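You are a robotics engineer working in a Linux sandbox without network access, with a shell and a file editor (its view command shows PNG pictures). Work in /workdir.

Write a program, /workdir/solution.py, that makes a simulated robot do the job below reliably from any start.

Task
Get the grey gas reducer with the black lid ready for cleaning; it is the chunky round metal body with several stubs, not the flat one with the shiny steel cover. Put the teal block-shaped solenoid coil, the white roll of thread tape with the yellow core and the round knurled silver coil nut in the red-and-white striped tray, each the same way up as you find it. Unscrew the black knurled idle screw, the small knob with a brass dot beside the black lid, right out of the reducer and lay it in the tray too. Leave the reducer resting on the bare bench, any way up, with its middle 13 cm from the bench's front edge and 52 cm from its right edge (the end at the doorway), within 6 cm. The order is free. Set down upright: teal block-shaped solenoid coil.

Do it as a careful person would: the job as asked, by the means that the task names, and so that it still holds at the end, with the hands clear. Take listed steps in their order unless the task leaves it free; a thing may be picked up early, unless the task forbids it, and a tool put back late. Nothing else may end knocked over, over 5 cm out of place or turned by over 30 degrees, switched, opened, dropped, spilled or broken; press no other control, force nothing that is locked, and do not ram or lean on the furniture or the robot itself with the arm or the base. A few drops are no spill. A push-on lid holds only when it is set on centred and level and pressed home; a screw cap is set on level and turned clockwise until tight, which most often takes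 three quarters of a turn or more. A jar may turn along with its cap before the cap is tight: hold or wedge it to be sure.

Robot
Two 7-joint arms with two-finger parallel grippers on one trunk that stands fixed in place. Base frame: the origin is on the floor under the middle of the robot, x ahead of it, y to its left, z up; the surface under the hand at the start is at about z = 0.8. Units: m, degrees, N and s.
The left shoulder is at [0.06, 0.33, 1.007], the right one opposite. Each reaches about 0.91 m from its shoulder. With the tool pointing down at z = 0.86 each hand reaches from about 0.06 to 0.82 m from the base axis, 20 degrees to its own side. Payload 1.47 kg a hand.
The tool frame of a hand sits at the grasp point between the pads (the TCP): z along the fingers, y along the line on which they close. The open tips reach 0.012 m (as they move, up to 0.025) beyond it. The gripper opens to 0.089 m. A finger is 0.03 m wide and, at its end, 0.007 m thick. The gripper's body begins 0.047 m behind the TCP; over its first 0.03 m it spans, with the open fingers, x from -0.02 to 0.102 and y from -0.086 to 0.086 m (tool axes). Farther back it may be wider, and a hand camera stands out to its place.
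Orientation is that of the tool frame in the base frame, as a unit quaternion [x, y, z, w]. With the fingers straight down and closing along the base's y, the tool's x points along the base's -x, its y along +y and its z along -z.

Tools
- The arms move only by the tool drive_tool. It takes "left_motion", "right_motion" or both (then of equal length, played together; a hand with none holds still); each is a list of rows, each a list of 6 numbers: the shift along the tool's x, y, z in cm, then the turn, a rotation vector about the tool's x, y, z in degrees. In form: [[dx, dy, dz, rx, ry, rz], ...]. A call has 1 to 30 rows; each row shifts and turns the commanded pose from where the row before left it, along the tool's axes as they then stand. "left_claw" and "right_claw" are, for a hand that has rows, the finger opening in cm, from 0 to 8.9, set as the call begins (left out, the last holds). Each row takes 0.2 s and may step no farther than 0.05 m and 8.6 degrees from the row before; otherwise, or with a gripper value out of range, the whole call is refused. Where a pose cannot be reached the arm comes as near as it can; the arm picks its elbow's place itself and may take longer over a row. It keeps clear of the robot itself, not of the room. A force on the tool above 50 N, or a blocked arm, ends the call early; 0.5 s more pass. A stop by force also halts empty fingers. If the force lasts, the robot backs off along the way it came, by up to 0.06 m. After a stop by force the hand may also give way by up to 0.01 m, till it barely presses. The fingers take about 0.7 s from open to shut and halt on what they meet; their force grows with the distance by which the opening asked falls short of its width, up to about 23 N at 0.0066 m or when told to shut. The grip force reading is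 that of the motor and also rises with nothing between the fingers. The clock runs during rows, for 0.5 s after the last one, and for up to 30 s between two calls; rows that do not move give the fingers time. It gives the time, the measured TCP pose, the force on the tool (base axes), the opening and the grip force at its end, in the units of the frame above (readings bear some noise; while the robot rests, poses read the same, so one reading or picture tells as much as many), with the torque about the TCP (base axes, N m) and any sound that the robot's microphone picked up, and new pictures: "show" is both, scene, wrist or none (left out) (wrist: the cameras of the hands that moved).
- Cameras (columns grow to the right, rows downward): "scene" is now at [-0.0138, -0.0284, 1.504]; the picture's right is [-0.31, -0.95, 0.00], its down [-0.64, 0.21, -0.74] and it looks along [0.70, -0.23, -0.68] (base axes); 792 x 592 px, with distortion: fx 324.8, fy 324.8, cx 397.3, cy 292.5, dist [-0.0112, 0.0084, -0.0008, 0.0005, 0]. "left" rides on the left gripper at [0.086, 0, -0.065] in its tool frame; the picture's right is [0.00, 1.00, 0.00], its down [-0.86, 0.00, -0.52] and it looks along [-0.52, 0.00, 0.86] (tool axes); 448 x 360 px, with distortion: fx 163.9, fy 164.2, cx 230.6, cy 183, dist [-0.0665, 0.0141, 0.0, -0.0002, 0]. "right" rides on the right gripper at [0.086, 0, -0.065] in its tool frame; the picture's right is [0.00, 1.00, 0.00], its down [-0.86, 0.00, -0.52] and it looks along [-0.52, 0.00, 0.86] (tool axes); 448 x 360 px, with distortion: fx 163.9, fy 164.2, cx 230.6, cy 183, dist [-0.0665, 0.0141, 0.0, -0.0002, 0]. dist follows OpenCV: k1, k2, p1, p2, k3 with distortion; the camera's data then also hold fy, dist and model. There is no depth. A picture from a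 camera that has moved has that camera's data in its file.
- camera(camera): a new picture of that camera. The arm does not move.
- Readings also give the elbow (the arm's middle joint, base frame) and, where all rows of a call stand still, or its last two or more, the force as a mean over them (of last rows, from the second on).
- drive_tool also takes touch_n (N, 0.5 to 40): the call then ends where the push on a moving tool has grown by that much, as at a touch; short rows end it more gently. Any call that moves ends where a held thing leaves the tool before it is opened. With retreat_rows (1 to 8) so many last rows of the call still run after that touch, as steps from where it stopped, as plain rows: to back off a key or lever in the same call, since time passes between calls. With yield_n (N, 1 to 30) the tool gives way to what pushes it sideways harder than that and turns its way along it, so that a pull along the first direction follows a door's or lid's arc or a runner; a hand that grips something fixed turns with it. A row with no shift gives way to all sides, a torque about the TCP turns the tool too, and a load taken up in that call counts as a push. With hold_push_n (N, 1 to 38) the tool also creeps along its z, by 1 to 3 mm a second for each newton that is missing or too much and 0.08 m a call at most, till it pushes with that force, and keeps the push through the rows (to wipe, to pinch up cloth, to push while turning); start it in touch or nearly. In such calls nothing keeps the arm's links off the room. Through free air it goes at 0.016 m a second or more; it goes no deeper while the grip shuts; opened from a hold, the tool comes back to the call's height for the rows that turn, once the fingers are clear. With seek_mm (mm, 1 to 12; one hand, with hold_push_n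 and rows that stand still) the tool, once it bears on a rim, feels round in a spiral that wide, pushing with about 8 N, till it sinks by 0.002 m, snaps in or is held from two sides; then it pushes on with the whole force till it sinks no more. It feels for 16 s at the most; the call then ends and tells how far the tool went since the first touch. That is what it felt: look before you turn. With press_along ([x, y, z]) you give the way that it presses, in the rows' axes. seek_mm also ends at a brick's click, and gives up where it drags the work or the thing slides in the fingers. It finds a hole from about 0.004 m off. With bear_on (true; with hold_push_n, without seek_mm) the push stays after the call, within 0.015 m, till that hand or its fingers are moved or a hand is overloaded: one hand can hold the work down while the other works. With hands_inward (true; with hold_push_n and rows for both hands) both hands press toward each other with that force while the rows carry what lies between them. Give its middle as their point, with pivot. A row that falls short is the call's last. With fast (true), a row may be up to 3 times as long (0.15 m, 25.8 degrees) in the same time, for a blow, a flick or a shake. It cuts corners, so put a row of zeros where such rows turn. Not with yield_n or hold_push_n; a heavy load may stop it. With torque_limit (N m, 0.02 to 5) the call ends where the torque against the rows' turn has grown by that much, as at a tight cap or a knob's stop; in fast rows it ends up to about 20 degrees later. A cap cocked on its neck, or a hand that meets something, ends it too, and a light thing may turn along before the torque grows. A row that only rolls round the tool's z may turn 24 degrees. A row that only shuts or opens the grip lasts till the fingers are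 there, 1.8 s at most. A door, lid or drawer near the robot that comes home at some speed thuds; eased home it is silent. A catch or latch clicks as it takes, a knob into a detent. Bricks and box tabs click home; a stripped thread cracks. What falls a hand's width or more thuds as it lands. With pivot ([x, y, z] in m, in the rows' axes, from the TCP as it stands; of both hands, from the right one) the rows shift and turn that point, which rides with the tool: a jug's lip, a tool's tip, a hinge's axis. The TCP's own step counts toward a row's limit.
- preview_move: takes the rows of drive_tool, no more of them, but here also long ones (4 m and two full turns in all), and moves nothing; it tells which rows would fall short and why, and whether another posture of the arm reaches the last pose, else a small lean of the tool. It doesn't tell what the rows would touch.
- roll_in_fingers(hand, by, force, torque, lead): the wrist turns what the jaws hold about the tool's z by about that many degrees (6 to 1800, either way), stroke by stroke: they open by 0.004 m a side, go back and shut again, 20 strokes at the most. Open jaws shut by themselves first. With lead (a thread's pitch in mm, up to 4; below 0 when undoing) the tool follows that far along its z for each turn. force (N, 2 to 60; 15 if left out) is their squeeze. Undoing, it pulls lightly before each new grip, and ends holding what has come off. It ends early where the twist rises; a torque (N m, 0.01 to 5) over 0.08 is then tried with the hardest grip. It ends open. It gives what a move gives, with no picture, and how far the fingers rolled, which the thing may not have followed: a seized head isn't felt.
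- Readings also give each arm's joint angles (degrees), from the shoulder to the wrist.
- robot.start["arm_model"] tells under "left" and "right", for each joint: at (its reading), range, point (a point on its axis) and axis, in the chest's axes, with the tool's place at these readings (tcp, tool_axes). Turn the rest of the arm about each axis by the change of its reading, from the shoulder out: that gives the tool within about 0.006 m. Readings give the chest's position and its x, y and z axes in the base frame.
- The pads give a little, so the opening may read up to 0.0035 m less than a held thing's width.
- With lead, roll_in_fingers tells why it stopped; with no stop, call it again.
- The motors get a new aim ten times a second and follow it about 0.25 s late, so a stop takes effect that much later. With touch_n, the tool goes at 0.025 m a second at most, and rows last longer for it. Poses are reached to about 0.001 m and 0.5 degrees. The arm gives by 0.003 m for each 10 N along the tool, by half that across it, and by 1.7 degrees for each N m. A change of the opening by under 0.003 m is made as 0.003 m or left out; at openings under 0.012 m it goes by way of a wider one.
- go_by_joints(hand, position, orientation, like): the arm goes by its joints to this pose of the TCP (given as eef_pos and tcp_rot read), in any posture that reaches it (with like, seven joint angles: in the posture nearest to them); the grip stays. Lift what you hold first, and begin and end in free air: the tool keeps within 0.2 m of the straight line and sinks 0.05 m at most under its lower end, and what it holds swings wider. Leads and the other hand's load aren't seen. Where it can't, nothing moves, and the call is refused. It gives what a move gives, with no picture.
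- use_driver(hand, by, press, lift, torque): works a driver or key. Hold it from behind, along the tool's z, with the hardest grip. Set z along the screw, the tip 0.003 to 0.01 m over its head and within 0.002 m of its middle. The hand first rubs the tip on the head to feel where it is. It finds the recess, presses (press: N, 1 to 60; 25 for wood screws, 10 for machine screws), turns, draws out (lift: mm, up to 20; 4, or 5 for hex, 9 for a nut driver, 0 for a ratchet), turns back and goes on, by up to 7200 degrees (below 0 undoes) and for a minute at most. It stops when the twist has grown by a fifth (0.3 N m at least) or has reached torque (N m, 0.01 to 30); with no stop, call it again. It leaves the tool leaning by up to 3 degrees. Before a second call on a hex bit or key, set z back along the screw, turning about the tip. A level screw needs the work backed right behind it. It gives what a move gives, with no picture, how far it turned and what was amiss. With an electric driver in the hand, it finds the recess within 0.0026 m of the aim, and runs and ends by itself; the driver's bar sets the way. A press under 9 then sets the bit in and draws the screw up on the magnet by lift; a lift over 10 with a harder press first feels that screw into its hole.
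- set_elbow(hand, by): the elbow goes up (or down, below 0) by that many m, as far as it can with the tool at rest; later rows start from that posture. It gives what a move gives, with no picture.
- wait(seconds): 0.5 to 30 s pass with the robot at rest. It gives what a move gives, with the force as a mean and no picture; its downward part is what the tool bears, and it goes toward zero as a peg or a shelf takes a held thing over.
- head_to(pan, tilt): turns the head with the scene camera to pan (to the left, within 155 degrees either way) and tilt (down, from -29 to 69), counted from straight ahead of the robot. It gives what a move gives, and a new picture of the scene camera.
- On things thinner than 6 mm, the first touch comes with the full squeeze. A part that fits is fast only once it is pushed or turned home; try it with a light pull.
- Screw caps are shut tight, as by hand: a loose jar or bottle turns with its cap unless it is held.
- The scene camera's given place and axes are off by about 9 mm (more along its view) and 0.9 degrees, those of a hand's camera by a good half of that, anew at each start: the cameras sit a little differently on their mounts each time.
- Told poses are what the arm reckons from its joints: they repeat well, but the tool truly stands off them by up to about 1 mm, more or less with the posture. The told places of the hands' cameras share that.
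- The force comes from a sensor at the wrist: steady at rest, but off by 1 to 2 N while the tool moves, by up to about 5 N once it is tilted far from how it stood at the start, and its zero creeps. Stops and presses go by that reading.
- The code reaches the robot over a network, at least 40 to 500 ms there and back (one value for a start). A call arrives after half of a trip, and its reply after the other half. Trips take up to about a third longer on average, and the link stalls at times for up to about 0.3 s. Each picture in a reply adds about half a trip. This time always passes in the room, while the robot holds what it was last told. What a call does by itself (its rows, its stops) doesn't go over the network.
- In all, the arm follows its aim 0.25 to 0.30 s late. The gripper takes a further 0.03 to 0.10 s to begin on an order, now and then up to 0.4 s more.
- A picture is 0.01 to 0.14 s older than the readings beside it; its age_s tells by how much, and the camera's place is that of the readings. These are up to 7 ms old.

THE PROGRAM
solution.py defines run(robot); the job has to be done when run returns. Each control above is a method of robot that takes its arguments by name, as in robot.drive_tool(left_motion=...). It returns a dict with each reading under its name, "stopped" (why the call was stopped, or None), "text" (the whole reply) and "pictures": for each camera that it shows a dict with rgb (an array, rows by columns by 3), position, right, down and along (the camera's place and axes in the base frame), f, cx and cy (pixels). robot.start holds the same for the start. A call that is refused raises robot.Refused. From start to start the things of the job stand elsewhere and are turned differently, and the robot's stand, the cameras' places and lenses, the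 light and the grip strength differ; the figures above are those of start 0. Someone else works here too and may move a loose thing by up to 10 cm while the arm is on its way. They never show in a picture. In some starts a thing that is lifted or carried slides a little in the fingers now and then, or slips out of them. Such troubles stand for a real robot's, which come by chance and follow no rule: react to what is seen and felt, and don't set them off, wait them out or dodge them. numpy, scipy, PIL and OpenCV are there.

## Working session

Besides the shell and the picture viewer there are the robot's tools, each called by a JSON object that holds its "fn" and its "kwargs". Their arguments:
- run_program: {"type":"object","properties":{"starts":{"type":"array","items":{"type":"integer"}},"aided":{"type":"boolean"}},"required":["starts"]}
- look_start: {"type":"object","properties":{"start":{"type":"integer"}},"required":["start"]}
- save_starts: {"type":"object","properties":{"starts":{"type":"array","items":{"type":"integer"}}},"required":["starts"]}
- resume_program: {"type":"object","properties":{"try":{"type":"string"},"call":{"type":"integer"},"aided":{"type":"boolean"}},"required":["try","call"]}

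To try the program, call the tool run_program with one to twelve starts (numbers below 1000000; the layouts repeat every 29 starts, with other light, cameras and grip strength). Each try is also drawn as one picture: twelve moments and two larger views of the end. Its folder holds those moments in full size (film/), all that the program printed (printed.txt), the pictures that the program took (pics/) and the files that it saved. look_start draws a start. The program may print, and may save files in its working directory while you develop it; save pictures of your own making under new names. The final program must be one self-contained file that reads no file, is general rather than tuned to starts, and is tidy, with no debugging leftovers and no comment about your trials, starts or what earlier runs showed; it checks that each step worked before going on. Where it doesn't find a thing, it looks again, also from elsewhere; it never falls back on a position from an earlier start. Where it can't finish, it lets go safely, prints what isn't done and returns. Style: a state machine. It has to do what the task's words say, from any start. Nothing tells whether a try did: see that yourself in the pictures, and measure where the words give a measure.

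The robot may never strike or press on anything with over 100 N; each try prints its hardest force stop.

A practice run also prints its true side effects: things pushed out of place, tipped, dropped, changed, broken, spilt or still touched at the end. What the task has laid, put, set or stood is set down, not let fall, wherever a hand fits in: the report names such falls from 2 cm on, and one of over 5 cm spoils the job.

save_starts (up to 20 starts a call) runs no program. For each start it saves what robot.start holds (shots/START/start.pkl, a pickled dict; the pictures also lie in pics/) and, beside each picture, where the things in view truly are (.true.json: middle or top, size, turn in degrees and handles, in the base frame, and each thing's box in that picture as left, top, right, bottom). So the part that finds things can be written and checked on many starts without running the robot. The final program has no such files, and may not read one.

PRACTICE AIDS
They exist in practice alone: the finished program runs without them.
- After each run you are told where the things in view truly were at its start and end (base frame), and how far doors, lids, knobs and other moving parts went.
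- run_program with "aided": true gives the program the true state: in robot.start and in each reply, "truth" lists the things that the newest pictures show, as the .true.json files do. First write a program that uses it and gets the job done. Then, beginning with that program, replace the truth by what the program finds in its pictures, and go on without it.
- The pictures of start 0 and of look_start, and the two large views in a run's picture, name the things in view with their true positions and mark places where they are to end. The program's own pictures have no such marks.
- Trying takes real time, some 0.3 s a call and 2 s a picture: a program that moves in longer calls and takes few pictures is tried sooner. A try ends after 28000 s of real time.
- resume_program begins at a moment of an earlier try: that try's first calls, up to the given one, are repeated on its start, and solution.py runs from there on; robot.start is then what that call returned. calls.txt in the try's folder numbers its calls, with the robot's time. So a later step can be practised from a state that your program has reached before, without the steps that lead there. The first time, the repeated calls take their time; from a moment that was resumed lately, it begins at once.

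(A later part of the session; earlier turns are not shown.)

```bash
cd /workdir && cat src/10_arm.py src/20_view.py
```

```text
# ---------------------------------------------------------------- the arms

CAMERA_PLACE = np.array([0.086, 0.0, -0.065])
CAMERA_AXIS = unit([-0.518, 0.0, 0.855])
WIDE_OPEN = 0.089


def fingertip(opening):
    """How far the tips reach beyond the TCP: the fingers swing forward as they shut."""
    return np.sqrt(0.055 ** 2 - (opening / 2 - 0.009) ** 2) - 0.030


def hand_shape(opening):
    """Fingers, knuckles, body, camera and wrist as spheres (x, y, z, radius) in the tool frame."""
    half, tip = min(opening, WIDE_OPEN) / 2, fingertip(min(opening, WIDE_OPEN))
    spheres = [(x, side * (half + r), z, r) for x in (-0.011, 0.0, 0.011) for side in (-1, 1)
               for z, r in ((tip - 0.004, 0.004), (tip - 0.014, 0.005), (tip - 0.026, 0.007), (tip - 0.040, 0.009))]
    spheres += [(0.0, y, -0.067, 0.020) for y in np.linspace(-1, 1, 7) * (half + 0.022)]
    spheres += [(x, y, -0.062, 0.015) for x in (0.035, 0.06, 0.087) for y in (-0.012, 0.012)]
    spheres += [(0.0, y, z, 0.040) for y in (-0.02, 0.02) for z in (-0.10, -0.13)]
    spheres += [(0.0, 0.0, z, 0.048) for z in (-0.17, -0.21, -0.25)]
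    return np.array(spheres)


def looking_at(target, eye, heading):
    """The tool pose whose camera is at eye and looks at target."""
    R = frame(np.asarray(target) - eye, level(heading)) @ frame(CAMERA_AXIS, level(0)).T
    return Pose(np.asarray(eye) - R @ CAMERA_PLACE, R)


class Link:
    """The robot together with its newest readings."""

    def __init__(self, robot):
        self.robot = robot
        self.reading = robot.start

    def call(self, control, **arguments):
        try:
            self.reading = getattr(self.robot, control)(**arguments)
        except self.robot.Refused as refusal:
            raise Setback(f"{control} was refused: {refusal}") from refusal
        dev_reply(self.reading)  #DEV
        return self.reading

    @property
    def has_dropped(self):
        return "left the tool" in (self.reading.get("stopped") or "")


class Arm:
    """One arm: its kinematics, its moves and its camera."""

    def __init__(self, link, name):
        self.link, self.name = link, name
        self.side = 1 if name == "left" else -1
        start = link.robot.start
        model = start["arm_model"][name]
        axes, chest = np.array(start["chest axes"]).T, np.array(start["chest position"])
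        self.zero = np.array(model["at"], float)
        self.limits = np.array(model["range"], float)
        self.points = np.array(model["point"]) @ axes.T + chest
        self.axes = unit(np.array(model["axis"]) @ axes.T)
        self.tool = Pose(axes @ model["tcp"] + chest, axes @ np.array(model["tool_axes"]).T)
        self.shoulder = self.points[0]
        self.ready = Pose(self.shoulder + 0.45 * level(-25 * self.side) + 0.06 * Z, downward(-25 * self.side))
        self.rest = Pose(self.shoulder + 0.45 * level(35 * self.side) + 0.09 * Z, downward(35 * self.side))
        self.camera_error = None

    # readings

    def read(self, key):
        return np.array(self.link.reading[f"{self.name}_{key}"], float)

    @property
    def pose(self):
        return Pose(self.read("eef_pos"), Rotation.from_quat(self.read("tcp_rot")).as_matrix())

    @property
    def joints(self):
        return self.read("joint angles")

    @property
    def opening(self):
        return float(self.read("opening"))

    @property
    def force(self):
        return self.read("mean force" if f"{self.name}_mean force" in self.link.reading else "force")

    def look(self, load=None):
        """A new picture of the hand's camera; load is the surface of a held thing, in the tool frame."""
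        picture = self.link.robot.camera(camera=self.name)["pictures"][self.name]
        pieces = hand_outline(self.opening) + ([] if load is None else [load])
        return View(picture, [placed(piece, self.pose) for piece in pieces], self.camera_error)

    # kinematics

    def forward(self, joints):
        R, shift, points, axes = np.eye(3), np.zeros(3), [], []
        for axis, point, angle in zip(self.axes, self.points, joints - self.zero):
            points.append(R @ point + shift)
            axes.append(R @ axis)
            turn = turn_about(axis, angle)
            shift = shift + R @ (point - turn @ point)
            R = R @ turn
        return Pose(R @ self.tool.p + shift, R @ self.tool.R), np.array(points), np.array(axes)

    def inverse(self, pose, joints, rounds=30):
        """Joint angles near the given ones that reach the pose clear of all limits, or None."""
        low, high = self.limits[:, 0] + 5, self.limits[:, 1] - 5
        low[3], high[3] = 33, 168  # the elbow neither stretched nor folded shut
        for _ in range(rounds):
            now, points, axes = self.forward(joints)
            error = np.concatenate([pose.p - now.p, 0.25 * np.radians(rotation_vector(pose.R @ now.R.T))])
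            if np.linalg.norm(error) < 5e-4:
                return joints
            jacobian = np.vstack([np.cross(axes, now.p - points).T, 0.25 * axes.T])
            for _ in range(3):
                step = np.degrees(jacobian.T @ np.linalg.solve(jacobian @ jacobian.T + 2e-4 * np.eye(6), error))
                blocked = ((joints <= low) & (step < 0)) | ((joints >= high) & (step > 0))
                if not blocked.any():
                    break
                jacobian[:, blocked] = 0
            joints = np.clip(joints + step * min(1, 20 / max(abs(step).max(), 1e-9)), low, high)
        return None

    def bearing(self, pose):
        """The azimuth of the wrist as seen from the shoulder."""
        return azimuth_of(backed(pose, 0.25).p - self.shoulder)

    def posture(self, pose):
        """An elbow-up posture for the pose, or None."""
        bearing = self.bearing(pose)
        roll = np.clip(wrap(8 + self.side * (heading_of(pose.R) - bearing)), -160, 160)
        joints = self.inverse(pose, np.array([-self.side * bearing, 20, 0, 105, 0, 60, roll]))
        return None if joints is None or joints[5] < -20 or abs(joints[2]) > 100 else joints

    def winding(self, pose, joints):
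        """The heading of the pose, counted on through full turns as the last joint is."""
        expected = self.bearing(pose) + self.side * (joints[6] - 8)
        return expected + wrap(heading_of(pose.R) - expected)

    def follows(self, poses, joints):
        """The posture after following these poses from the given one, or None if one is out of reach."""
        for pose in poses:
            if joints is not None:
                joints = self.inverse(pose, joints, rounds=15)
        return joints

    # moves

    def rows(self, rows, opening=None, **options):
        """Plays rows; returns why they were stopped, or None."""
        options[f"{self.name}_motion"] = rows
        if opening is not None:
            options[f"{self.name}_claw"] = round(100 * min(opening, WIDE_OPEN), 2)
        return self.link.call("drive_tool", **options)["stopped"]

    def play(self, poses, opening=None, **options):
        """Goes through the poses, one a row; returns why it was stopped, or None."""
        (p, R), rows = self.pose, []
        for pose in poses:
            shift = np.round(100 * R.T @ (pose.p - p), 2)
            turn = np.round(rotation_vector(R.T @ pose.R), 2)
            rows.append([*shift.tolist(), *turn.tolist()])
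            p, R = p + R @ shift / 100, R @ Rotation.from_rotvec(turn, degrees=True).as_matrix()
        for first in range(0, len(rows), 30):
            stopped = self.rows(rows[first:first + 30], opening, **options)
            if stopped:
                return stopped
        return None

    def go(self, goal, step=0.04, turn=7.0, yaw=None, opening=None):
        """A straight move through free air."""
        self.arrive(between(self.pose, goal, step, turn, yaw), opening)

    def arrive(self, poses, opening=None):
        stopped = self.play(poses, opening)
        distance, angle = gap(self.pose, poses[-1])
        log('   go', self.name, poses[-1].p.round(3), 'err %.1f mm %.1f deg' % (distance * 1000, angle), self.joints.round().astype(int), stopped or (self.link.reading['text'][:300] if distance > 0.006 else '')) if stopped or distance > 0.002 or angle > 1 else None  #DEV
        if stopped or distance > 0.008 or angle > 4:
            raise Setback(stopped or f"the {self.name} hand fell short of its aim")

    def feel(self, goal, force=2.5):
        """Creeps toward the goal; returns whether something was touched on the way."""
        return bool(self.play(between(self.pose, goal, 0.003, 2.0), touch_n=force))

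    def grip(self, opening):
        self.rows([STILL] * 5, opening)
        return self.opening

    def within_reach(self, pose):
        """The pose, drawn in toward the shoulder as far as it takes to reach it."""
        inward = -level(azimuth_of(pose.p - self.shoulder))
        drawn = (shifted(pose, distance * inward) for distance in np.arange(0.0, 0.3, 0.04))
        return next((near for near in drawn if self.posture(near) is not None), pose)

    def route(self, goal, obstacles, shape):
        """The lowest way to the goal that the arm can follow with room to spare round the hand."""
        here, joints = self.pose, self.posture(goal)
        if joints is None:
            raise NoWay(f"the {self.name} hand cannot reach its aim")
        yaw = self.winding(goal, joints) - self.winding(here, self.joints)
        wanted = min(0.035, obstacles.clearance(shape, [here, goal]) - 0.002)
        ways = []
        for rise in (None, 0.0, 0.04, 0.08, 0.13, 0.19):
            if rise is None:
                way = between(here, goal, 0.035, 7.0, yaw)
            else:
                height = max(here.p[2], goal.p[2]) + rise
                leave, reach = (self.within_reach(at_height(pose, height)) for pose in (here, goal))
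                way = (between(here, leave, 0.03, 7.0) + [leave] + between(leave, reach, 0.035, 7.0, yaw)
                       + [reach] + between(reach, goal, 0.03, 7.0))
            ways.append((obstacles.clearance(shape, way), way))
            if ways[-1][0] >= wanted and self.follows(way[1::2], self.joints) is not None:
                return way
        for room, way in sorted(ways, key=lambda option: -option[0]):
            if room > 0.004 and self.follows(way[1::2], self.joints) is not None:
                return way
        raise NoWay(f"the {self.name} hand has no free way to its aim")

    def travel(self, goal, obstacles, opening=None, load=None):
        """Goes to a pose in free air, round the things that are known; load is the surface of a held thing."""
        shape = hand_shape(max(self.opening, opening or 0.0))
        if load is not None:
            return self.arrive(self.route(goal, obstacles, np.vstack([shape, as_spheres(load)])))
        if self.is_wound():
            self.unwind(obstacles)
        try:
            way = self.route(goal, obstacles, shape)
        except NoWay:
            if self.posture(goal) is None:
                raise
            self.unwind(obstacles)
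            way = self.route(goal, obstacles, shape)
        return self.arrive(way, opening)

    def jump(self, goal):
        """Goes by the joints from one pose high above the bench to another, ending with the elbow up."""
        joints = self.posture(goal)
        if joints is None:
            raise NoWay(f"the {self.name} hand cannot reach its aim")
        stopped = self.link.call("go_by_joints", hand=self.name, position=goal.p.tolist(), like=joints.tolist(),
                                 orientation=Rotation.from_matrix(goal.R).as_quat().tolist())["stopped"]
        log('   jump', self.joints.round(), joints.round(), gap(self.pose, goal)) if abs(self.joints - joints).max() > 25 or gap(self.pose, goal)[0] > 0.003 else None  #DEV
        if stopped:
            raise Setback(stopped)

    def is_wound(self):
        """Whether the shoulder has wound itself toward its limits, or the wrist has flipped over."""
        joints = self.joints
        return abs(joints[[0, 2, 4]]).max() > 100 or joints[5] < -10

    def unwind(self, obstacles):
        """Takes the empty hand up and back, and from there to the ready posture."""
        log('   unwind', self.joints.round())  #DEV
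        try:
            way = self.route(self.ready, obstacles, hand_shape(self.opening))
        except NoWay:
            log('   unwind by rising')  #DEV
            way = between(self.pose, self.within_reach(at_height(self.pose, self.ready.p[2])), 0.03, 7.0)
        self.play(way)
        if self.pose.p[2] < self.ready.p[2] - 0.06:
            raise Setback(f"the {self.name} hand did not get clear of the bench")
        self.jump(self.ready)

    def park(self, obstacles):
        if gap(self.pose, self.rest)[0] > 0.02:
            self.travel(self.rest, obstacles)

# ---------------------------------------------------------------- pictures

def hand_outline(opening):
    """The corners of the convex pieces of the gripper that its own camera sees, in the tool frame."""
    half, tip = min(opening, WIDE_OPEN) / 2, fingertip(min(opening, WIDE_OPEN))
    pieces = []
    for side in (-1, 1):
        for corners in (((half - 0.001, tip + 0.001), (half + 0.009, tip + 0.001), (half - 0.002, tip - 0.045),
                         (half + 0.016, tip - 0.045)),
                        ((half - 0.002, tip - 0.039), (half + 0.019, tip - 0.039), (0.008, -0.066),
                         (half + 0.036, -0.066))):
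            pieces.append(np.array([(x, side * y, z) for x in (-0.017, 0.017) for y, z in corners]))
    return pieces + [np.array(list(itertools.product((-0.037, 0.037), (-0.07, 0.07), (-0.048, -0.075))))]


class View:
    """A picture with the camera that took it; hidden lists convex things (as points) that block its sight."""

    def __init__(self, picture, hidden, error=None):
        self.rgb = np.ascontiguousarray(picture["rgb"], np.uint8)
        self.K = np.array([[picture["f"], 0, picture["cx"]],
                           [0, picture.get("fy", picture["f"]), picture["cy"]], [0, 0, 1]], float)
        self.dist = np.array(picture.get("dist", np.zeros(5)), float)
        u, _, vt = np.linalg.svd(np.column_stack([picture["right"], picture["down"], picture["along"]]))
        self.told = Pose(np.array(picture["position"], float), u @ vt)
        red, green, blue = np.moveaxis(cv2.GaussianBlur(np.float32(self.rgb), (0, 0), 0.6) + 8, -1, 0)
        self.tones = np.log(np.dstack([(red + green + blue) / 3, (red + green) / (2 * blue), red / green]))
        self.hidden = hidden
        self.correct(np.zeros(6) if error is None else error)

    def correct(self, error):
        """Applies the camera's mounting error: a shift and a rotation vector in its own axes."""
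        self.p, self.R = compose(self.told, Pose(error[:3], Rotation.from_rotvec(error[3:]).as_matrix()))
        self.free = np.zeros(self.rgb.shape[:2], np.float32)
        self.free[2:-2, 2:-2] = 1
        for points in self.hidden:
            cv2.fillConvexPoly(self.free, cv2.convexHull(self.project(points).astype(np.int32)), 0)

    def sample(self, points):
        """The tones (light, yellow, red) at a table of points, and whether each of them is in sight."""
        pixels = np.float32(self.project(points))
        return (cv2.remap(self.tones, pixels, None, cv2.INTER_LINEAR),
                cv2.remap(self.free, pixels, None, cv2.INTER_LINEAR))

    def project(self, points):
        q = (points - self.p) @ self.R
        depth = np.maximum(q[..., 2], 1e-3)
        x, y = np.clip(q[..., 0] / depth, -3, 3), np.clip(q[..., 1] / depth, -3, 3)
        k1, k2, p1, p2 = self.dist[:4]
        r2 = x * x + y * y
        gain = 1 + k1 * r2 + k2 * r2 * r2
        u = x * gain + 2 * p1 * x * y + p2 * (r2 + 2 * x * x)
        v = y * gain + p1 * (r2 + 2 * y * y) + 2 * p2 * x * y
        return np.stack([u * self.K[0, 0] + self.K[0, 2], v * self.K[1, 1] + self.K[1, 2]], -1)

    def directions(self, pixels):
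        """The lines of sight through these pixels, in the camera's axes."""
        flat = cv2.undistortPointsIter(np.asarray(pixels, float).reshape(-1, 1, 2), self.K, self.dist, None, None,
                                       (cv2.TERM_CRITERIA_COUNT, 20, 0)).reshape(-1, 2)
        return np.column_stack([flat, np.ones(len(flat))])


def matched_directions(views):
    """For each pair of views, the lines of sight to the details that both show."""
    sift, details = cv2.SIFT_create(1200, contrastThreshold=0.012), []
    for view in views:
        grey = cv2.cvtColor(view.rgb, cv2.COLOR_RGB2GRAY)
        grey = np.uint8(255 * np.clip(grey / np.percentile(grey, 99.5), 0, 1) ** 0.6)
        points, descriptors = sift.detectAndCompute(grey, cv2.erode(np.uint8(view.free), np.ones((21, 21))))
        if len(points) >= 10:
            pixels = np.array([point.pt for point in points]) - 0.25  # SIFT's places are a quarter pixel off
            details.append((view.told, view.directions(pixels), descriptors))
    for (a, rays_a, of_a), (b, rays_b, of_b) in itertools.combinations(details, 2):
        pairs = np.array([(best.queryIdx, best.trainIdx) for best, second in cv2.BFMatcher().knnMatch(of_a, of_b, 2)
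                          if best.distance < 0.72 * second.distance])
        if len(pairs) and np.linalg.norm(a.p - b.p) > 0.02:
            yield a, b, rays_a[pairs[:, 0]], rays_b[pairs[:, 1]]


def mounting_error(views):
    """How a hand's camera really sits: the correction that makes the lines of sight to common details meet."""
    matches, scale = list(matched_directions(views)), np.repeat([0.005, 0.01], 3)

    def misses(x):
        mount = Pose(x[:3] * scale[0], Rotation.from_rotvec(x[3:] * scale[3]).as_matrix())
        pixels = [0.3 * x]
        for a, b, rays_a, rays_b in matches:
            a, b = compose(a, mount), compose(b, mount)
            normal_a, normal_b = np.cross(b.p - a.p, rays_a @ a.R.T), np.cross(b.p - a.p, rays_b @ b.R.T)
            slope = np.hypot(*(np.linalg.norm((n @ c.R)[:, :2], axis=1) for n, c in ((normal_b, a), (normal_a, b))))
            pixels.append((normal_a * (rays_b @ b.R.T)).sum(1) / slope * views[0].K[0, 0])
        return np.concatenate(pixels)

    x = np.zeros(6)
    for tolerance in (2.0, 0.6, 0.3):
        x = least_squares(misses, x, loss="cauchy", f_scale=tolerance).x
    log('   calib', (abs(misses(x)) < 0.7).sum(), len(misses(x)), (x * scale * [1000, 1000, 1000, 57.3, 57.3, 57.3]).round(2))  #DEV
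    if (abs(misses(x)) < 0.7).sum() < 100:
        raise Setback("too few details were seen twice to calibrate the camera")
    return x * scale
```

```bash
cd /workdir && cat src/30_match.py src/35_looks.py
```

```text
# ---------------------------------------------------------------- matching edges

# A thing is known by its edges. Each sample of an edge has a point, the direction out of its face, the face's normal,
# the change of tones to expect (as weights), and whether it only shows where the face is on the thing's outline.
Edges = namedtuple("Edges", "points outward facing contrast outline")
LIGHT, YELLOW, RED = np.eye(3)


def edge_samples(points, outward, facing, contrast, outline):
    count = len(points)
    vectors = (np.broadcast_to(vector, (count, 3)) for vector in (outward, facing, contrast))
    return Edges(np.asarray(points) / 1000, *vectors, np.full(count, outline))


def circle(centre, facing, radius, contrast, count=20, outline=False):
    """The edge of a round face; sizes in mm."""
    axes, angles = frame(facing, Y if abs(facing[0]) > 0.9 else X), np.arange(count) * 2 * np.pi / count
    outward = np.outer(np.cos(angles), axes[:, 0]) + np.outer(np.sin(angles), axes[:, 1])
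    return edge_samples(np.array(centre) + radius * outward, outward, facing, contrast, outline)


def line(start, end, outward, facing, contrast, count, outline=False):
    return edge_samples(np.linspace(start, end, count), outward, facing, contrast, outline)


def rectangle(centre, u, v, contrast, count, outline=False):
    """The edge of the face that spans centre ± u ± v; sizes in mm."""
    centre, facing = np.array(centre, float), unit(np.cross(u, v))
    return joined(*(line(centre + out - 0.8 * along, centre + out + 0.8 * along, unit(out), facing, contrast, count,
                         outline) for out, along in ((u, v), (-u, v), (v, u), (-v, u))))


def joined(*edges):
    return Edges(*(np.concatenate(column) for column in zip(*edges)))


def silhouette(top, foot):
    """The outline of an upright thing, from the edges of its top and of its underside."""
    return joined(top, foot._replace(outward=foot.facing, facing=foot.outward))


def evidence(edges, poses, views, spread=0.0):
    """For each pose, how many samples of the edges show in the views, and how many are in sight."""
    turns = np.array([pose.R.T for pose in poses])
    points = edges.points @ turns + np.array([pose.p for pose in poses])[:, None]
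    outward, facing = edges.outward @ turns, edges.facing @ turns
    shown = in_sight = 0.0
    for view in views:
        distance = np.linalg.norm(view.p - points, axis=-1, keepdims=True)
        toward = (view.p - points) / distance
        frontal, sideways = (facing * toward).sum(-1, keepdims=True), (outward * toward).sum(-1, keepdims=True)
        across = (frontal * outward - sideways * facing) / np.hypot(frontal, sideways)
        reach = across * np.maximum(spread, 1.2 * distance / view.K[0, 0])
        (inside, free_inside), (outside, free_outside) = view.sample(points - reach), view.sample(points + reach)
        weight = np.where(edges.outline[:, None], np.clip(0.5 - 8 * sideways, 0, 1) * np.clip(0.5 + 8 * frontal, 0, 1),
                          np.clip(3 * frontal - 0.3, 0, 1))[..., 0] * free_inside * free_outside
        shown = shown + (weight * np.tanh(((inside - outside) * edges.contrast).sum(-1))).sum(1)
        in_sight = in_sight + weight.sum(1)
    return shown, in_sight


def agreement(edges, poses, views, spread=0.0):
    """For each pose, how well the edges show in the views: 1 for all of them clearly, 0 for chance."""
    shown, in_sight = evidence(edges, poses, views, spread)
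    return shown / (in_sight + 0.1 * len(edges.points))


def refine(edges, pose, views, freedom, spread=0.0):
    """Climbs to the best agreement nearby. freedom names what may change: x, y, z, and a, b, c for turns about them."""
    size = np.sqrt(((edges.points - edges.points.mean(0)) ** 2).sum(1).mean())
    pivot = edges.points.mean(0)
    axes = np.eye(6)[["xyzabc".index(letter) for letter in freedom]]
    pairs = [a + sign * b for a, b in itertools.combinations(axes, 2) for sign in (-1, 1)]
    moves = np.vstack([axes, *pairs])
    moves = np.vstack([np.zeros(6), moves, -moves])
    step = max(spread, 0.001)
    for _ in range(60):
        turned = Rotation.from_rotvec(moves[:, 3:] * step / size).as_matrix() @ pose.R
        poses = [Pose(pose.p + step * move[:3] + (pose.R - R) @ pivot, R) for move, R in zip(moves, turned)]
        scores = agreement(edges, poses, views, spread)
        best = int(np.argmax(scores))
        pose = poses[best]
        if best == 0:
            step /= 2
            if step < max(spread / 3, 0.00012):
                break
    return pose, float(scores[best])


def scan(edges, views, low, high, height, spread, count=10):
    """The best few places between the corners low and high for edges that lie flat at this height."""
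    cell = 0.7 * spread
    margin = int(abs(edges.points[:, :2]).max() / cell) + 3
    xs, ys = (np.arange(a - margin * cell, b + margin * cell, cell) for a, b in zip(low, high))
    grid = np.stack([*np.meshgrid(xs, ys, indexing="ij"), np.full((len(xs), len(ys)), height)], -1)
    samples = [view.sample(grid) for view in views]
    seen = sum(free for _, free in samples)
    tones = sum(tones * free[..., None] for tones, free in samples) / np.maximum(seen, 1e-3)[..., None]
    tones[seen < 0.9] = np.nan

    def window(offset):
        i, j = margin + np.round(offset[:2] / cell).astype(int)
        return tones[i:i + len(xs) - 2 * margin, j:j + len(ys) - 2 * margin]

    score = sum(np.nan_to_num(np.tanh((window(point - spread * out) - window(point + spread * out)) @ contrast))
                for point, out, contrast in zip(edges.points, edges.outward, np.float32(edges.contrast)))
    peaks = np.argwhere((score == ndimage.maximum_filter(score, 7)) & (score > 0.15 * len(edges.points)))
    peaks = peaks[np.argsort(-score[tuple(peaks.T)])[:count]] + margin
    return [np.array([xs[i], ys[j], height]) for i, j in peaks]



# ---------------------------------------------------------------- finding the things

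# A look of a thing: its edges; a mark on it, and the flat blob as which the mark shows from above; how roughly
# (m) the blob is looked for; the attitudes that the thing may lie in and the step (degrees) in which they are turned;
# what a fit may change; the least agreement that counts as seen.
Look = namedtuple("Look", "edges mark blob spread attitudes step freedom least")
UPRIGHT = [np.eye(3)]


def blob(radius, contrast):
    return circle((0, 0, 0), Z, radius, contrast)


def dark_cylinder(radius, half):
    return silhouette(*(circle(half * end, end, radius, -3 * LIGHT, 24, outline=True) for end in (Z, -Z)))


def tape_look():
    edges = joined(circle(8 * Z, Z, 18.5, 3 * YELLOW, 32), circle(8 * Z, Z, 13.3, -2 * LIGHT, 12),
                   circle(8 * Z, Z, 28, 2 * LIGHT, 24, outline=True))
    return Look(edges, 0.008 * Z, blob(18, 3 * YELLOW), 0.004, UPRIGHT + [turn_about(X, 35)], 30, "xyzab", 0.5)


def coil_looks():
    x, y, z = 19.4 * X, 17.6 * Y, 18.6 * Z
    faces = [rectangle(sign * centre, sign * u, v, -3 * RED, 4, outline=True)
             for centre, u, v in ((z, x, y), (x, y, z), (y, z, x)) for sign in (-1, 1)]
    terminals = [rectangle((26.6, side * 8, 10), 4.1 * X, 3.1 * Y, LIGHT + YELLOW, 2) for side in (-1, 1)]
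    edges = joined(circle(20 * Z, Z, 12, 3 * RED, 24), circle(20 * Z, Z, 5.3, -2 * LIGHT, 16), *faces, *terminals)
    tipped = [turn_about(X, 90), turn_about(X, -90), turn_about(Y, -90), turn_about(Y, 69)]
    return [Look(edges, 0.02 * Z, blob(12, 3 * RED), 0.003, UPRIGHT, 10, "xyzabc", 0.45),
            Look(edges, np.zeros(3), blob(21, -2 * RED), 0.006, tipped, 15, "xyzabc", 0.45)]


def nut_looks():
    """Light on a dark ground, where the middle circle speaks against a spanner's ring, or dark in the tray."""
    top = 6.5 * Z
    hole = circle(top, Z, 3.7, -3 * LIGHT)
    light = joined(hole, circle(top, Z, 7.2, 1.5 * LIGHT, 10), circle(top, Z, 11, 3 * LIGHT, 24))
    dark = joined(hole, dark_cylinder(11, 6.5))
    return [Look(light, top / 1000, light, 0.002, UPRIGHT, 360, "xyz", 0.5),
            Look(dark, np.zeros(3), blob(11, -3 * LIGHT), 0.004, UPRIGHT, 360, "xyz", 0.45)]


def screw_look(knob):
    edges = joined(rectangle((0, 0, 0), 7.5 * X, 9.3 * Y, knob, 5), rectangle(18.3 * X, 6.3 * X, 3.3 * Y, 4 * YELLOW, 7))
    return Look(edges, 0.0183 * X, blob(4, 4 * YELLOW), 0.003, UPRIGHT, 15, "xyzc", 0.4)


def tray_look():
    edges = silhouette(rectangle(21 * Z, 99 * X, 55.6 * Y, 1.5 * (LIGHT + RED), 24, outline=True),
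                       rectangle(0 * Z, -96 * X, 53 * Y, 1.5 * (LIGHT + RED), 24, outline=True))
    return Look(edges, 0.01 * Z, blob(65, LIGHT), 0.02, UPRIGHT, 10, "xyzc", 0.46)


def reducer_look():
    plug = np.array([71.5, -61.4, 20.8])
    bores = [joined(circle(centre, Z, inner, -2 * LIGHT, 12), circle(centre, Z, outer, 2 * LIGHT, 12, outline=True))
             for centre, inner, outer in (((41.1, -22.1, 93.9), 3.8, 8.0), ((-32.3, -22.3, 94.9), 3.4, 7.7),
                                          ((3.8, -21.5, 68.0), 7.9, 14.4))]
    bolts = [circle(centre, -Y, 3.7, 2 * LIGHT, 6)
             for centre in ((75.6, -54.4, -18.4), (40.4, -53.9, 44.9), (-31.9, -54.0, 45.6))]
    edges = joined(*bores, *bolts, circle(plug, -Y, 8, 2 * YELLOW + LIGHT))
    return Look(edges, plug / 1000, blob(7, 2 * YELLOW + LIGHT), 0.003, [REDUCER_STANCE.R], 3, "xyzabc", 0.43)


LOOKS = {"tray": [tray_look()], "reducer": [reducer_look()], "tape": [tape_look()], "coil": coil_looks(),
         "nut": nut_looks(), "screw": [screw_look(-3 * LIGHT), screw_look(3 * LIGHT)]}
KNOB, TRAY = dark_cylinder(9.0, 6.5), LOOKS["tray"][0].edges
BENCH_CORNER = joined(line(6 * X, 60 * X, -Y, Z, -LIGHT, 15), line(80 * X, 300 * X, -Y, Z, -LIGHT, 15),
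                      line(6 * Y, 30 * Y, -X, Z, -LIGHT, 20))


def settled(name, pose):
    """The pose without a slight lean that is only noise, and not sunk into the bench."""
    if tilt_of(pose.R) < 12:
        yaw = azimuth_of(pose.R[:, 0])
        pose = Pose(pose.p, rz(yaw % 180 if name == "tray" else yaw))
    return pose if name == "reducer" else shifted(pose, max(BENCH_Z - foot_of(name, pose), 0.0) * Z)


def best_fit(name, starts, views, others):
    """Fits the starts (look, pose, spread); of those that show well enough, rest on something and lie in no other
    thing, the one of which most shows."""
    solids = Obstacles({other: pose for other, pose in others.items() if name != other and "tray" not in (name, other)})
    best, most = None, 0.0
    notes = []  #DEV
    for look, pose, spread in starts:
        freedom = [way for way in look.freedom if len(views) > 1 or way in "xyc"]  # one view tells no height
        while spread > 0.0015:
            pose, spread = refine(look.edges, pose, views, freedom, spread)[0], spread / 2.5
        pose, score = refine(look.edges, pose, views, freedom)
        shown = evidence(look.edges, [pose], views)[0][0]
        notes.append((-0.008 < foot_of(name, pose) - BENCH_Z < 0.03 and solids.clearance(np.zeros((1, 4)), [pose]) > 0.009, score, shown, pose))  #DEV
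        if (score > look.least and shown > most and -0.008 < foot_of(name, pose) - BENCH_Z < 0.03
                and solids.clearance(np.zeros((1, 4)), [pose]) > 0.009):
            best, most = pose, shown
    dev_seen(name, best, notes, len(views))  #DEV
    return None if best is None else settled(name, best)


def track(name, pose, views, others):
    """Where a thing is if it is still about at this pose, else None."""
    return best_fit(name, [(look, pose, 0.003) for look in LOOKS[name]], views, others)


def search(name, views, low, high, others):
    """Where a thing is between the corners low and high, or None."""
    starts = []
    for look in LOOKS[name]:
        guesses = []
        for attitude in look.attitudes:
            height = placed(look.mark, standing(name, attitude, (BENCH_Z + 0.003) * Z))[2]
            turns = [rz(yaw) @ attitude for yaw in range(0, 360, look.step)]
            for mark in scan(look.blob, views, low, high, height, look.spread):
                poses = [Pose(mark - R @ look.mark, R) for R in turns]
                scores = agreement(look.edges, poses, views, look.spread)
                peaks = np.flatnonzero(scores >= np.maximum(np.roll(scores, 1), np.roll(scores, -1)))
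                guesses += [(scores[peak], poses[peak]) for peak in peaks]
        guesses.sort(key=lambda guess: -guess[0])
        starts += [(look, pose, look.spread) for _, pose in guesses[:6 + 2 * len(look.attitudes)]]
    return best_fit(name, starts, views, others)


def shows(edges, pose, view, spread):
    """Whether these edges are at this pose, give or take the spread."""
    log('   shows', agreement(edges, [pose], [view], spread).round(2))  #DEV
    return agreement(edges, [pose], [view], spread)[0] > 0.3


def find_corner(views, low, high):
    """The bench's front right corner, with x along its right edge, or None."""
    fits = [refine(BENCH_CORNER, Pose(point, np.eye(3)), views, "xyc", 0.005)
            for point in scan(BENCH_CORNER, views, low, high, BENCH_Z, 0.008)]
    log('   corner', [(fit[0].p.round(3).tolist(), round(azimuth_of(fit[0].R[:, 0]), 1), round(fit[1], 2)) for fit in fits[:2]])  #DEV
    pose, score = max(fits, key=lambda fit: fit[1], default=(None, 0.0))
    return pose if score > 0.3 else None
```

```bash
cd /workdir && cat src/40_plan.py
```

```text
# ---------------------------------------------------------------- planning

Grasp = namedtuple("Grasp", "arm pose width opening")
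# A thing in the fingers: its surface in the tool frame, and the tool's pose in the frame of the thing as it will rest.
Hold = namedtuple("Hold", "name width load tool")
GRASP_PLAY, TIGHT_PLAY, RELEASE_PLAY, KNOB_PLAY = 0.020, 0.008, 0.007, 0.013  # the fingers' gap beyond a thing's width
GRIP_BAND = 0.026  # a taller part is taken by so much of its top: if it slips, it falls clear and is not dragged
HOVER = 0.075
KNOB_DEPTH = 0.017  # from the TCP to the top of the knob while it is screwed in


def is_upright(pose):
    return tilt_of(pose.R) < 1


def in_tray(pose, tray):
    return bool((abs(relative(pose, tray).p[:2]) < TRAY_INSIDE).all())


def hold_of(name, pose, tool, width):
    return Hold(name, width, placed(SURFACES[name], relative(pose, tool)), relative(tool, pose))


def drawn_screw(width):
    """The screw as it comes out of the reducer. It is laid down tip first, leaning, and sinks onto its side."""
    middle = KNOB_DEPTH - THREAD_LENGTH + KNOB_HALF
    load = placed(SURFACES["screw"], Pose(middle * Z, turn_about(Y, -90)))
    tip = Pose(SCREW_TIP * X + (0.002 - PARTS["screw"].height / 2) * Z, downward(0, 40))
    return Hold("screw", width, load, backed(tip, middle + SCREW_TIP))


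def knob_grip(reducer):
    """The tool pose from which a stroke begins; the fingers pass the next stub at both ends of it."""
    return compose(reducer, Pose(KNOB_TOP + KNOB_DEPTH * Z, downward(0) @ rz(50)))


def drum_grip(reducer):
    return compose(reducer, Pose(DRUM_GRIP, downward(0)))


def above_bench(hand, pose):
    body = hand[hand[:, 2] < -0.04]
    return (placed(body[:, :3], pose)[:, 2] - body[:, 3]).min() > MAT_Z + 0.005


def seated(name, pose, R, play):
    """Grasps (tool pose, width, by how much the pads reach past the middle) turned by R, with the part as deep between
    the pads as the ground allows, both as it lies and once it is upright: the deepest, and one toward either edge."""
    part, across = PARTS[name], SURFACES[name] @ pose.R.T @ R[:, 1]
    width, raised = np.ptp(across), max(part.height - GRIP_BAND, 0) / 2
    middle = placed(raised * Z, pose) + R[:, 1] * (across.min() + across.max()) / 2
    aside = np.linspace(-0.011, 0.011, 23)
    depth = np.full(len(aside), 0.013)
    for up, height in ((R[2], middle[2] - foot_of(name, pose)), ((pose.R.T @ R)[2], part.height / 2 - raised)):
        corners = 0.015 * abs(up[0]) + aside * up[0] + ((width + play) / 2 + 0.007) * abs(up[1])
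        depth = np.minimum(depth, (height - 0.002 - corners) / -up[2])
    reach = np.minimum(depth, 0.015 - abs(aside))
    for i in {int(np.argmax(reach - 0.01 * abs(aside))), 0, 3, len(aside) - 4, len(aside) - 1}:
        if reach[i] > 0.002:
            yield Pose(middle - R @ [aside[i], 0, fingertip(width) - depth[i]], R), width, reach[i] - 0.1 * abs(aside[i])


def part_grasps(name, pose, arms, obstacles):
    """The grasps that have room round a part, the best first."""
    options = []
    for heading, tilt in itertools.product(range(0, 360, 15 if name in ROUND_PARTS else 90),
                                           (0, 15, 30, 45) if is_upright(pose) else range(-20, 75, 10)):
        R = pose.R @ downward(heading, tilt)
        lean, seats = 180 - tilt_of(R), []
        for play in (GRASP_PLAY, TIGHT_PLAY) if lean < 75 else ():
            for tool, width, reach in seated(name, pose, R, play):
                hand = hand_shape(width + play)
                room = obstacles.clearance(hand, [backed(tool, back) for back in (0.0, 0.012, 0.025, 0.05, HOVER)])
                if room > 0.001 and above_bench(hand, tool):
                    cost = 2 * (width - play) - min(room, 0.025) - 2 * min(reach, 0.006)
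                    seats.append((cost + 0.0002 * (abs(tilt) + lean), tool, width, play))
        for arm in arms if seats else ():
            cost, tool, width, play = min(seats, key=lambda seat: seat[0])
            twist = abs(wrap(heading_of(R) - arm.bearing(tool)))
            if twist < 160:
                options.append((cost + 0.00005 * twist + 0.012 * (arm.side > 0), Grasp(arm, tool, width, width + play)))
    return [grasp for _, grasp in sorted(options, key=lambda option: option[0])]


def places(name, ground, wanted, limits, attitudes, obstacles):
    """Poses with room for a thing on the level of ground, within limits of it and near wanted, each with a cost."""
    steps = np.arange(-36, 37) * 0.004
    grid = np.add(wanted, np.stack(np.meshgrid(steps, steps), -1).reshape(-1, 2))
    grid = grid[(abs(grid) <= limits).all(1)]
    body, found, points = as_spheres(SURFACES[name]), [], 0
    upright = [standing(name, ground.R @ attitude, np.zeros(3)) for attitude in attitudes]
    for offset in grid[np.argsort(np.linalg.norm(grid - wanted, axis=1))]:
        poses = [shifted(pose, placed(np.append(offset, 0), ground)) for pose in upright]
        rooms = [obstacles.clearance(body, [pose]) for pose in (poses[:1] if name in ROUND_PARTS else poses)]
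        found += [(pose, 0.15 * np.linalg.norm(offset - wanted) - min(room, 0.005))
                  for pose, room in zip(poses, itertools.cycle(rooms)) if room > 0.003]
        points += max(rooms) > 0.003
        if points == 24:
            break
    return found


def tray_places(name, tray, obstacles):
    part, turns = PARTS[name], range(0, 360, 15 if name in ROUND_PARTS else 90)
    return places(name, shifted(tray, TRAY_FLOOR * Z), part.slot, TRAY_INSIDE - part.width / 2,
                  [rz(turn) for turn in turns], obstacles)


def bench_places(name, goal, obstacles):
    """Places on the bare bench round the goal: for the reducer, or for standing a part up."""
    if name == "reducer":
        return places(name, goal, (0, 0), (0.025, 0.036), [rz(turn) @ REDUCER_STANCE.R for turn in (198, 183, 213)],
                      obstacles)
    return places(name, goal, (0.04, -0.04), (0.08, 0.14), [rz(turn) for turn in range(0, 360, 30)], obstacles)


def carry_way(arm, start, joints, release, hold, obstacles):
    """The lowest clear way from start to a pose above the release, or None."""
    end = arm.posture(release)
    if end is None:
        return None
    step, turn, lowest = (0.012, 3.0, 0.015) if hold.name == "reducer" else (0.02, 5.0, 0.028)
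    straight = [start] + between(start, release, step, turn, arm.winding(release, end) - arm.winding(start, joints))
    feet = np.array([placed(hold.load, pose)[:, 2].min() for pose in straight]) - MAT_Z
    sinking = np.clip(1 - np.arange(len(straight)) / max(len(straight) / 2, 4), 0, 1)
    shape = np.vstack([hand_shape(hold.width), as_spheres(hold.load)])
    for lift in np.arange(lowest, 0.12, 0.008):
        rises = lift + max(feet[0] - lift, 0) * sinking - feet
        way = [shifted(pose, rise * Z) for pose, rise in zip(straight, rises)]
        if obstacles.clearance(shape, way[:1]) < 0.001 and lift > lowest + 0.02:
            return None
        if obstacles.clearance(shape, way[:3]) > 0.002 and obstacles.clearance(shape, way[3:] or way) > 0.007:
            way = between(start, way[0], step / 2.5, turn) + way
            return None if arm.follows(way[::2] + [release], joints) is None else way
    return None


def plan_carry(arm, start, joints, hold, targets, obstacles):
    """The pose at which the held thing rests at the best of the targets and the way there, or None."""
    hand, options = hand_shape(hold.width + RELEASE_PLAY), []
    for target, cost in targets:
        release = compose(target, hold.tool)
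        heading = heading_of(release.R)
        room = obstacles.clearance(hand, [release, shifted(release, 0.02 * Z)])
        if room > 0 and abs(wrap(heading - arm.bearing(release))) < 160 and above_bench(hand, release):
            turn = 0 if hold.name == "reducer" else abs(wrap(heading - heading_of(start.R)))
            stretch = max(release.R[:, 2] @ level(arm.bearing(release)), 0)  # a straight wrist tends to flip over
            options.append((cost - min(room, 0.008) + 0.00001 * turn + 0.01 * stretch * (hold.name != "reducer"), release))
    tried = Counter()
    for _, release in sorted(options, key=lambda option: option[0]):
        heading = round(heading_of(release.R))
        tried[heading] += 1
        way = carry_way(arm, start, joints, release, hold, obstacles) if tried[heading] <= 2 else None
        if way:
            return release, way
    return None


def plan_grasp(name, pose, arms, targets, obstacles):
    """The best grasp from which the part can be taken to one of the targets, or None."""
    for grasp in part_grasps(name, pose, arms, obstacles)[:40]:
        joints = grasp.arm.follows([grasp.pose], grasp.arm.posture(backed(grasp.pose, HOVER)))
        hold = hold_of(name, pose, grasp.pose, grasp.width)
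        if joints is not None and plan_carry(grasp.arm, grasp.pose, joints, hold, targets, obstacles):
            return grasp
    return None
```

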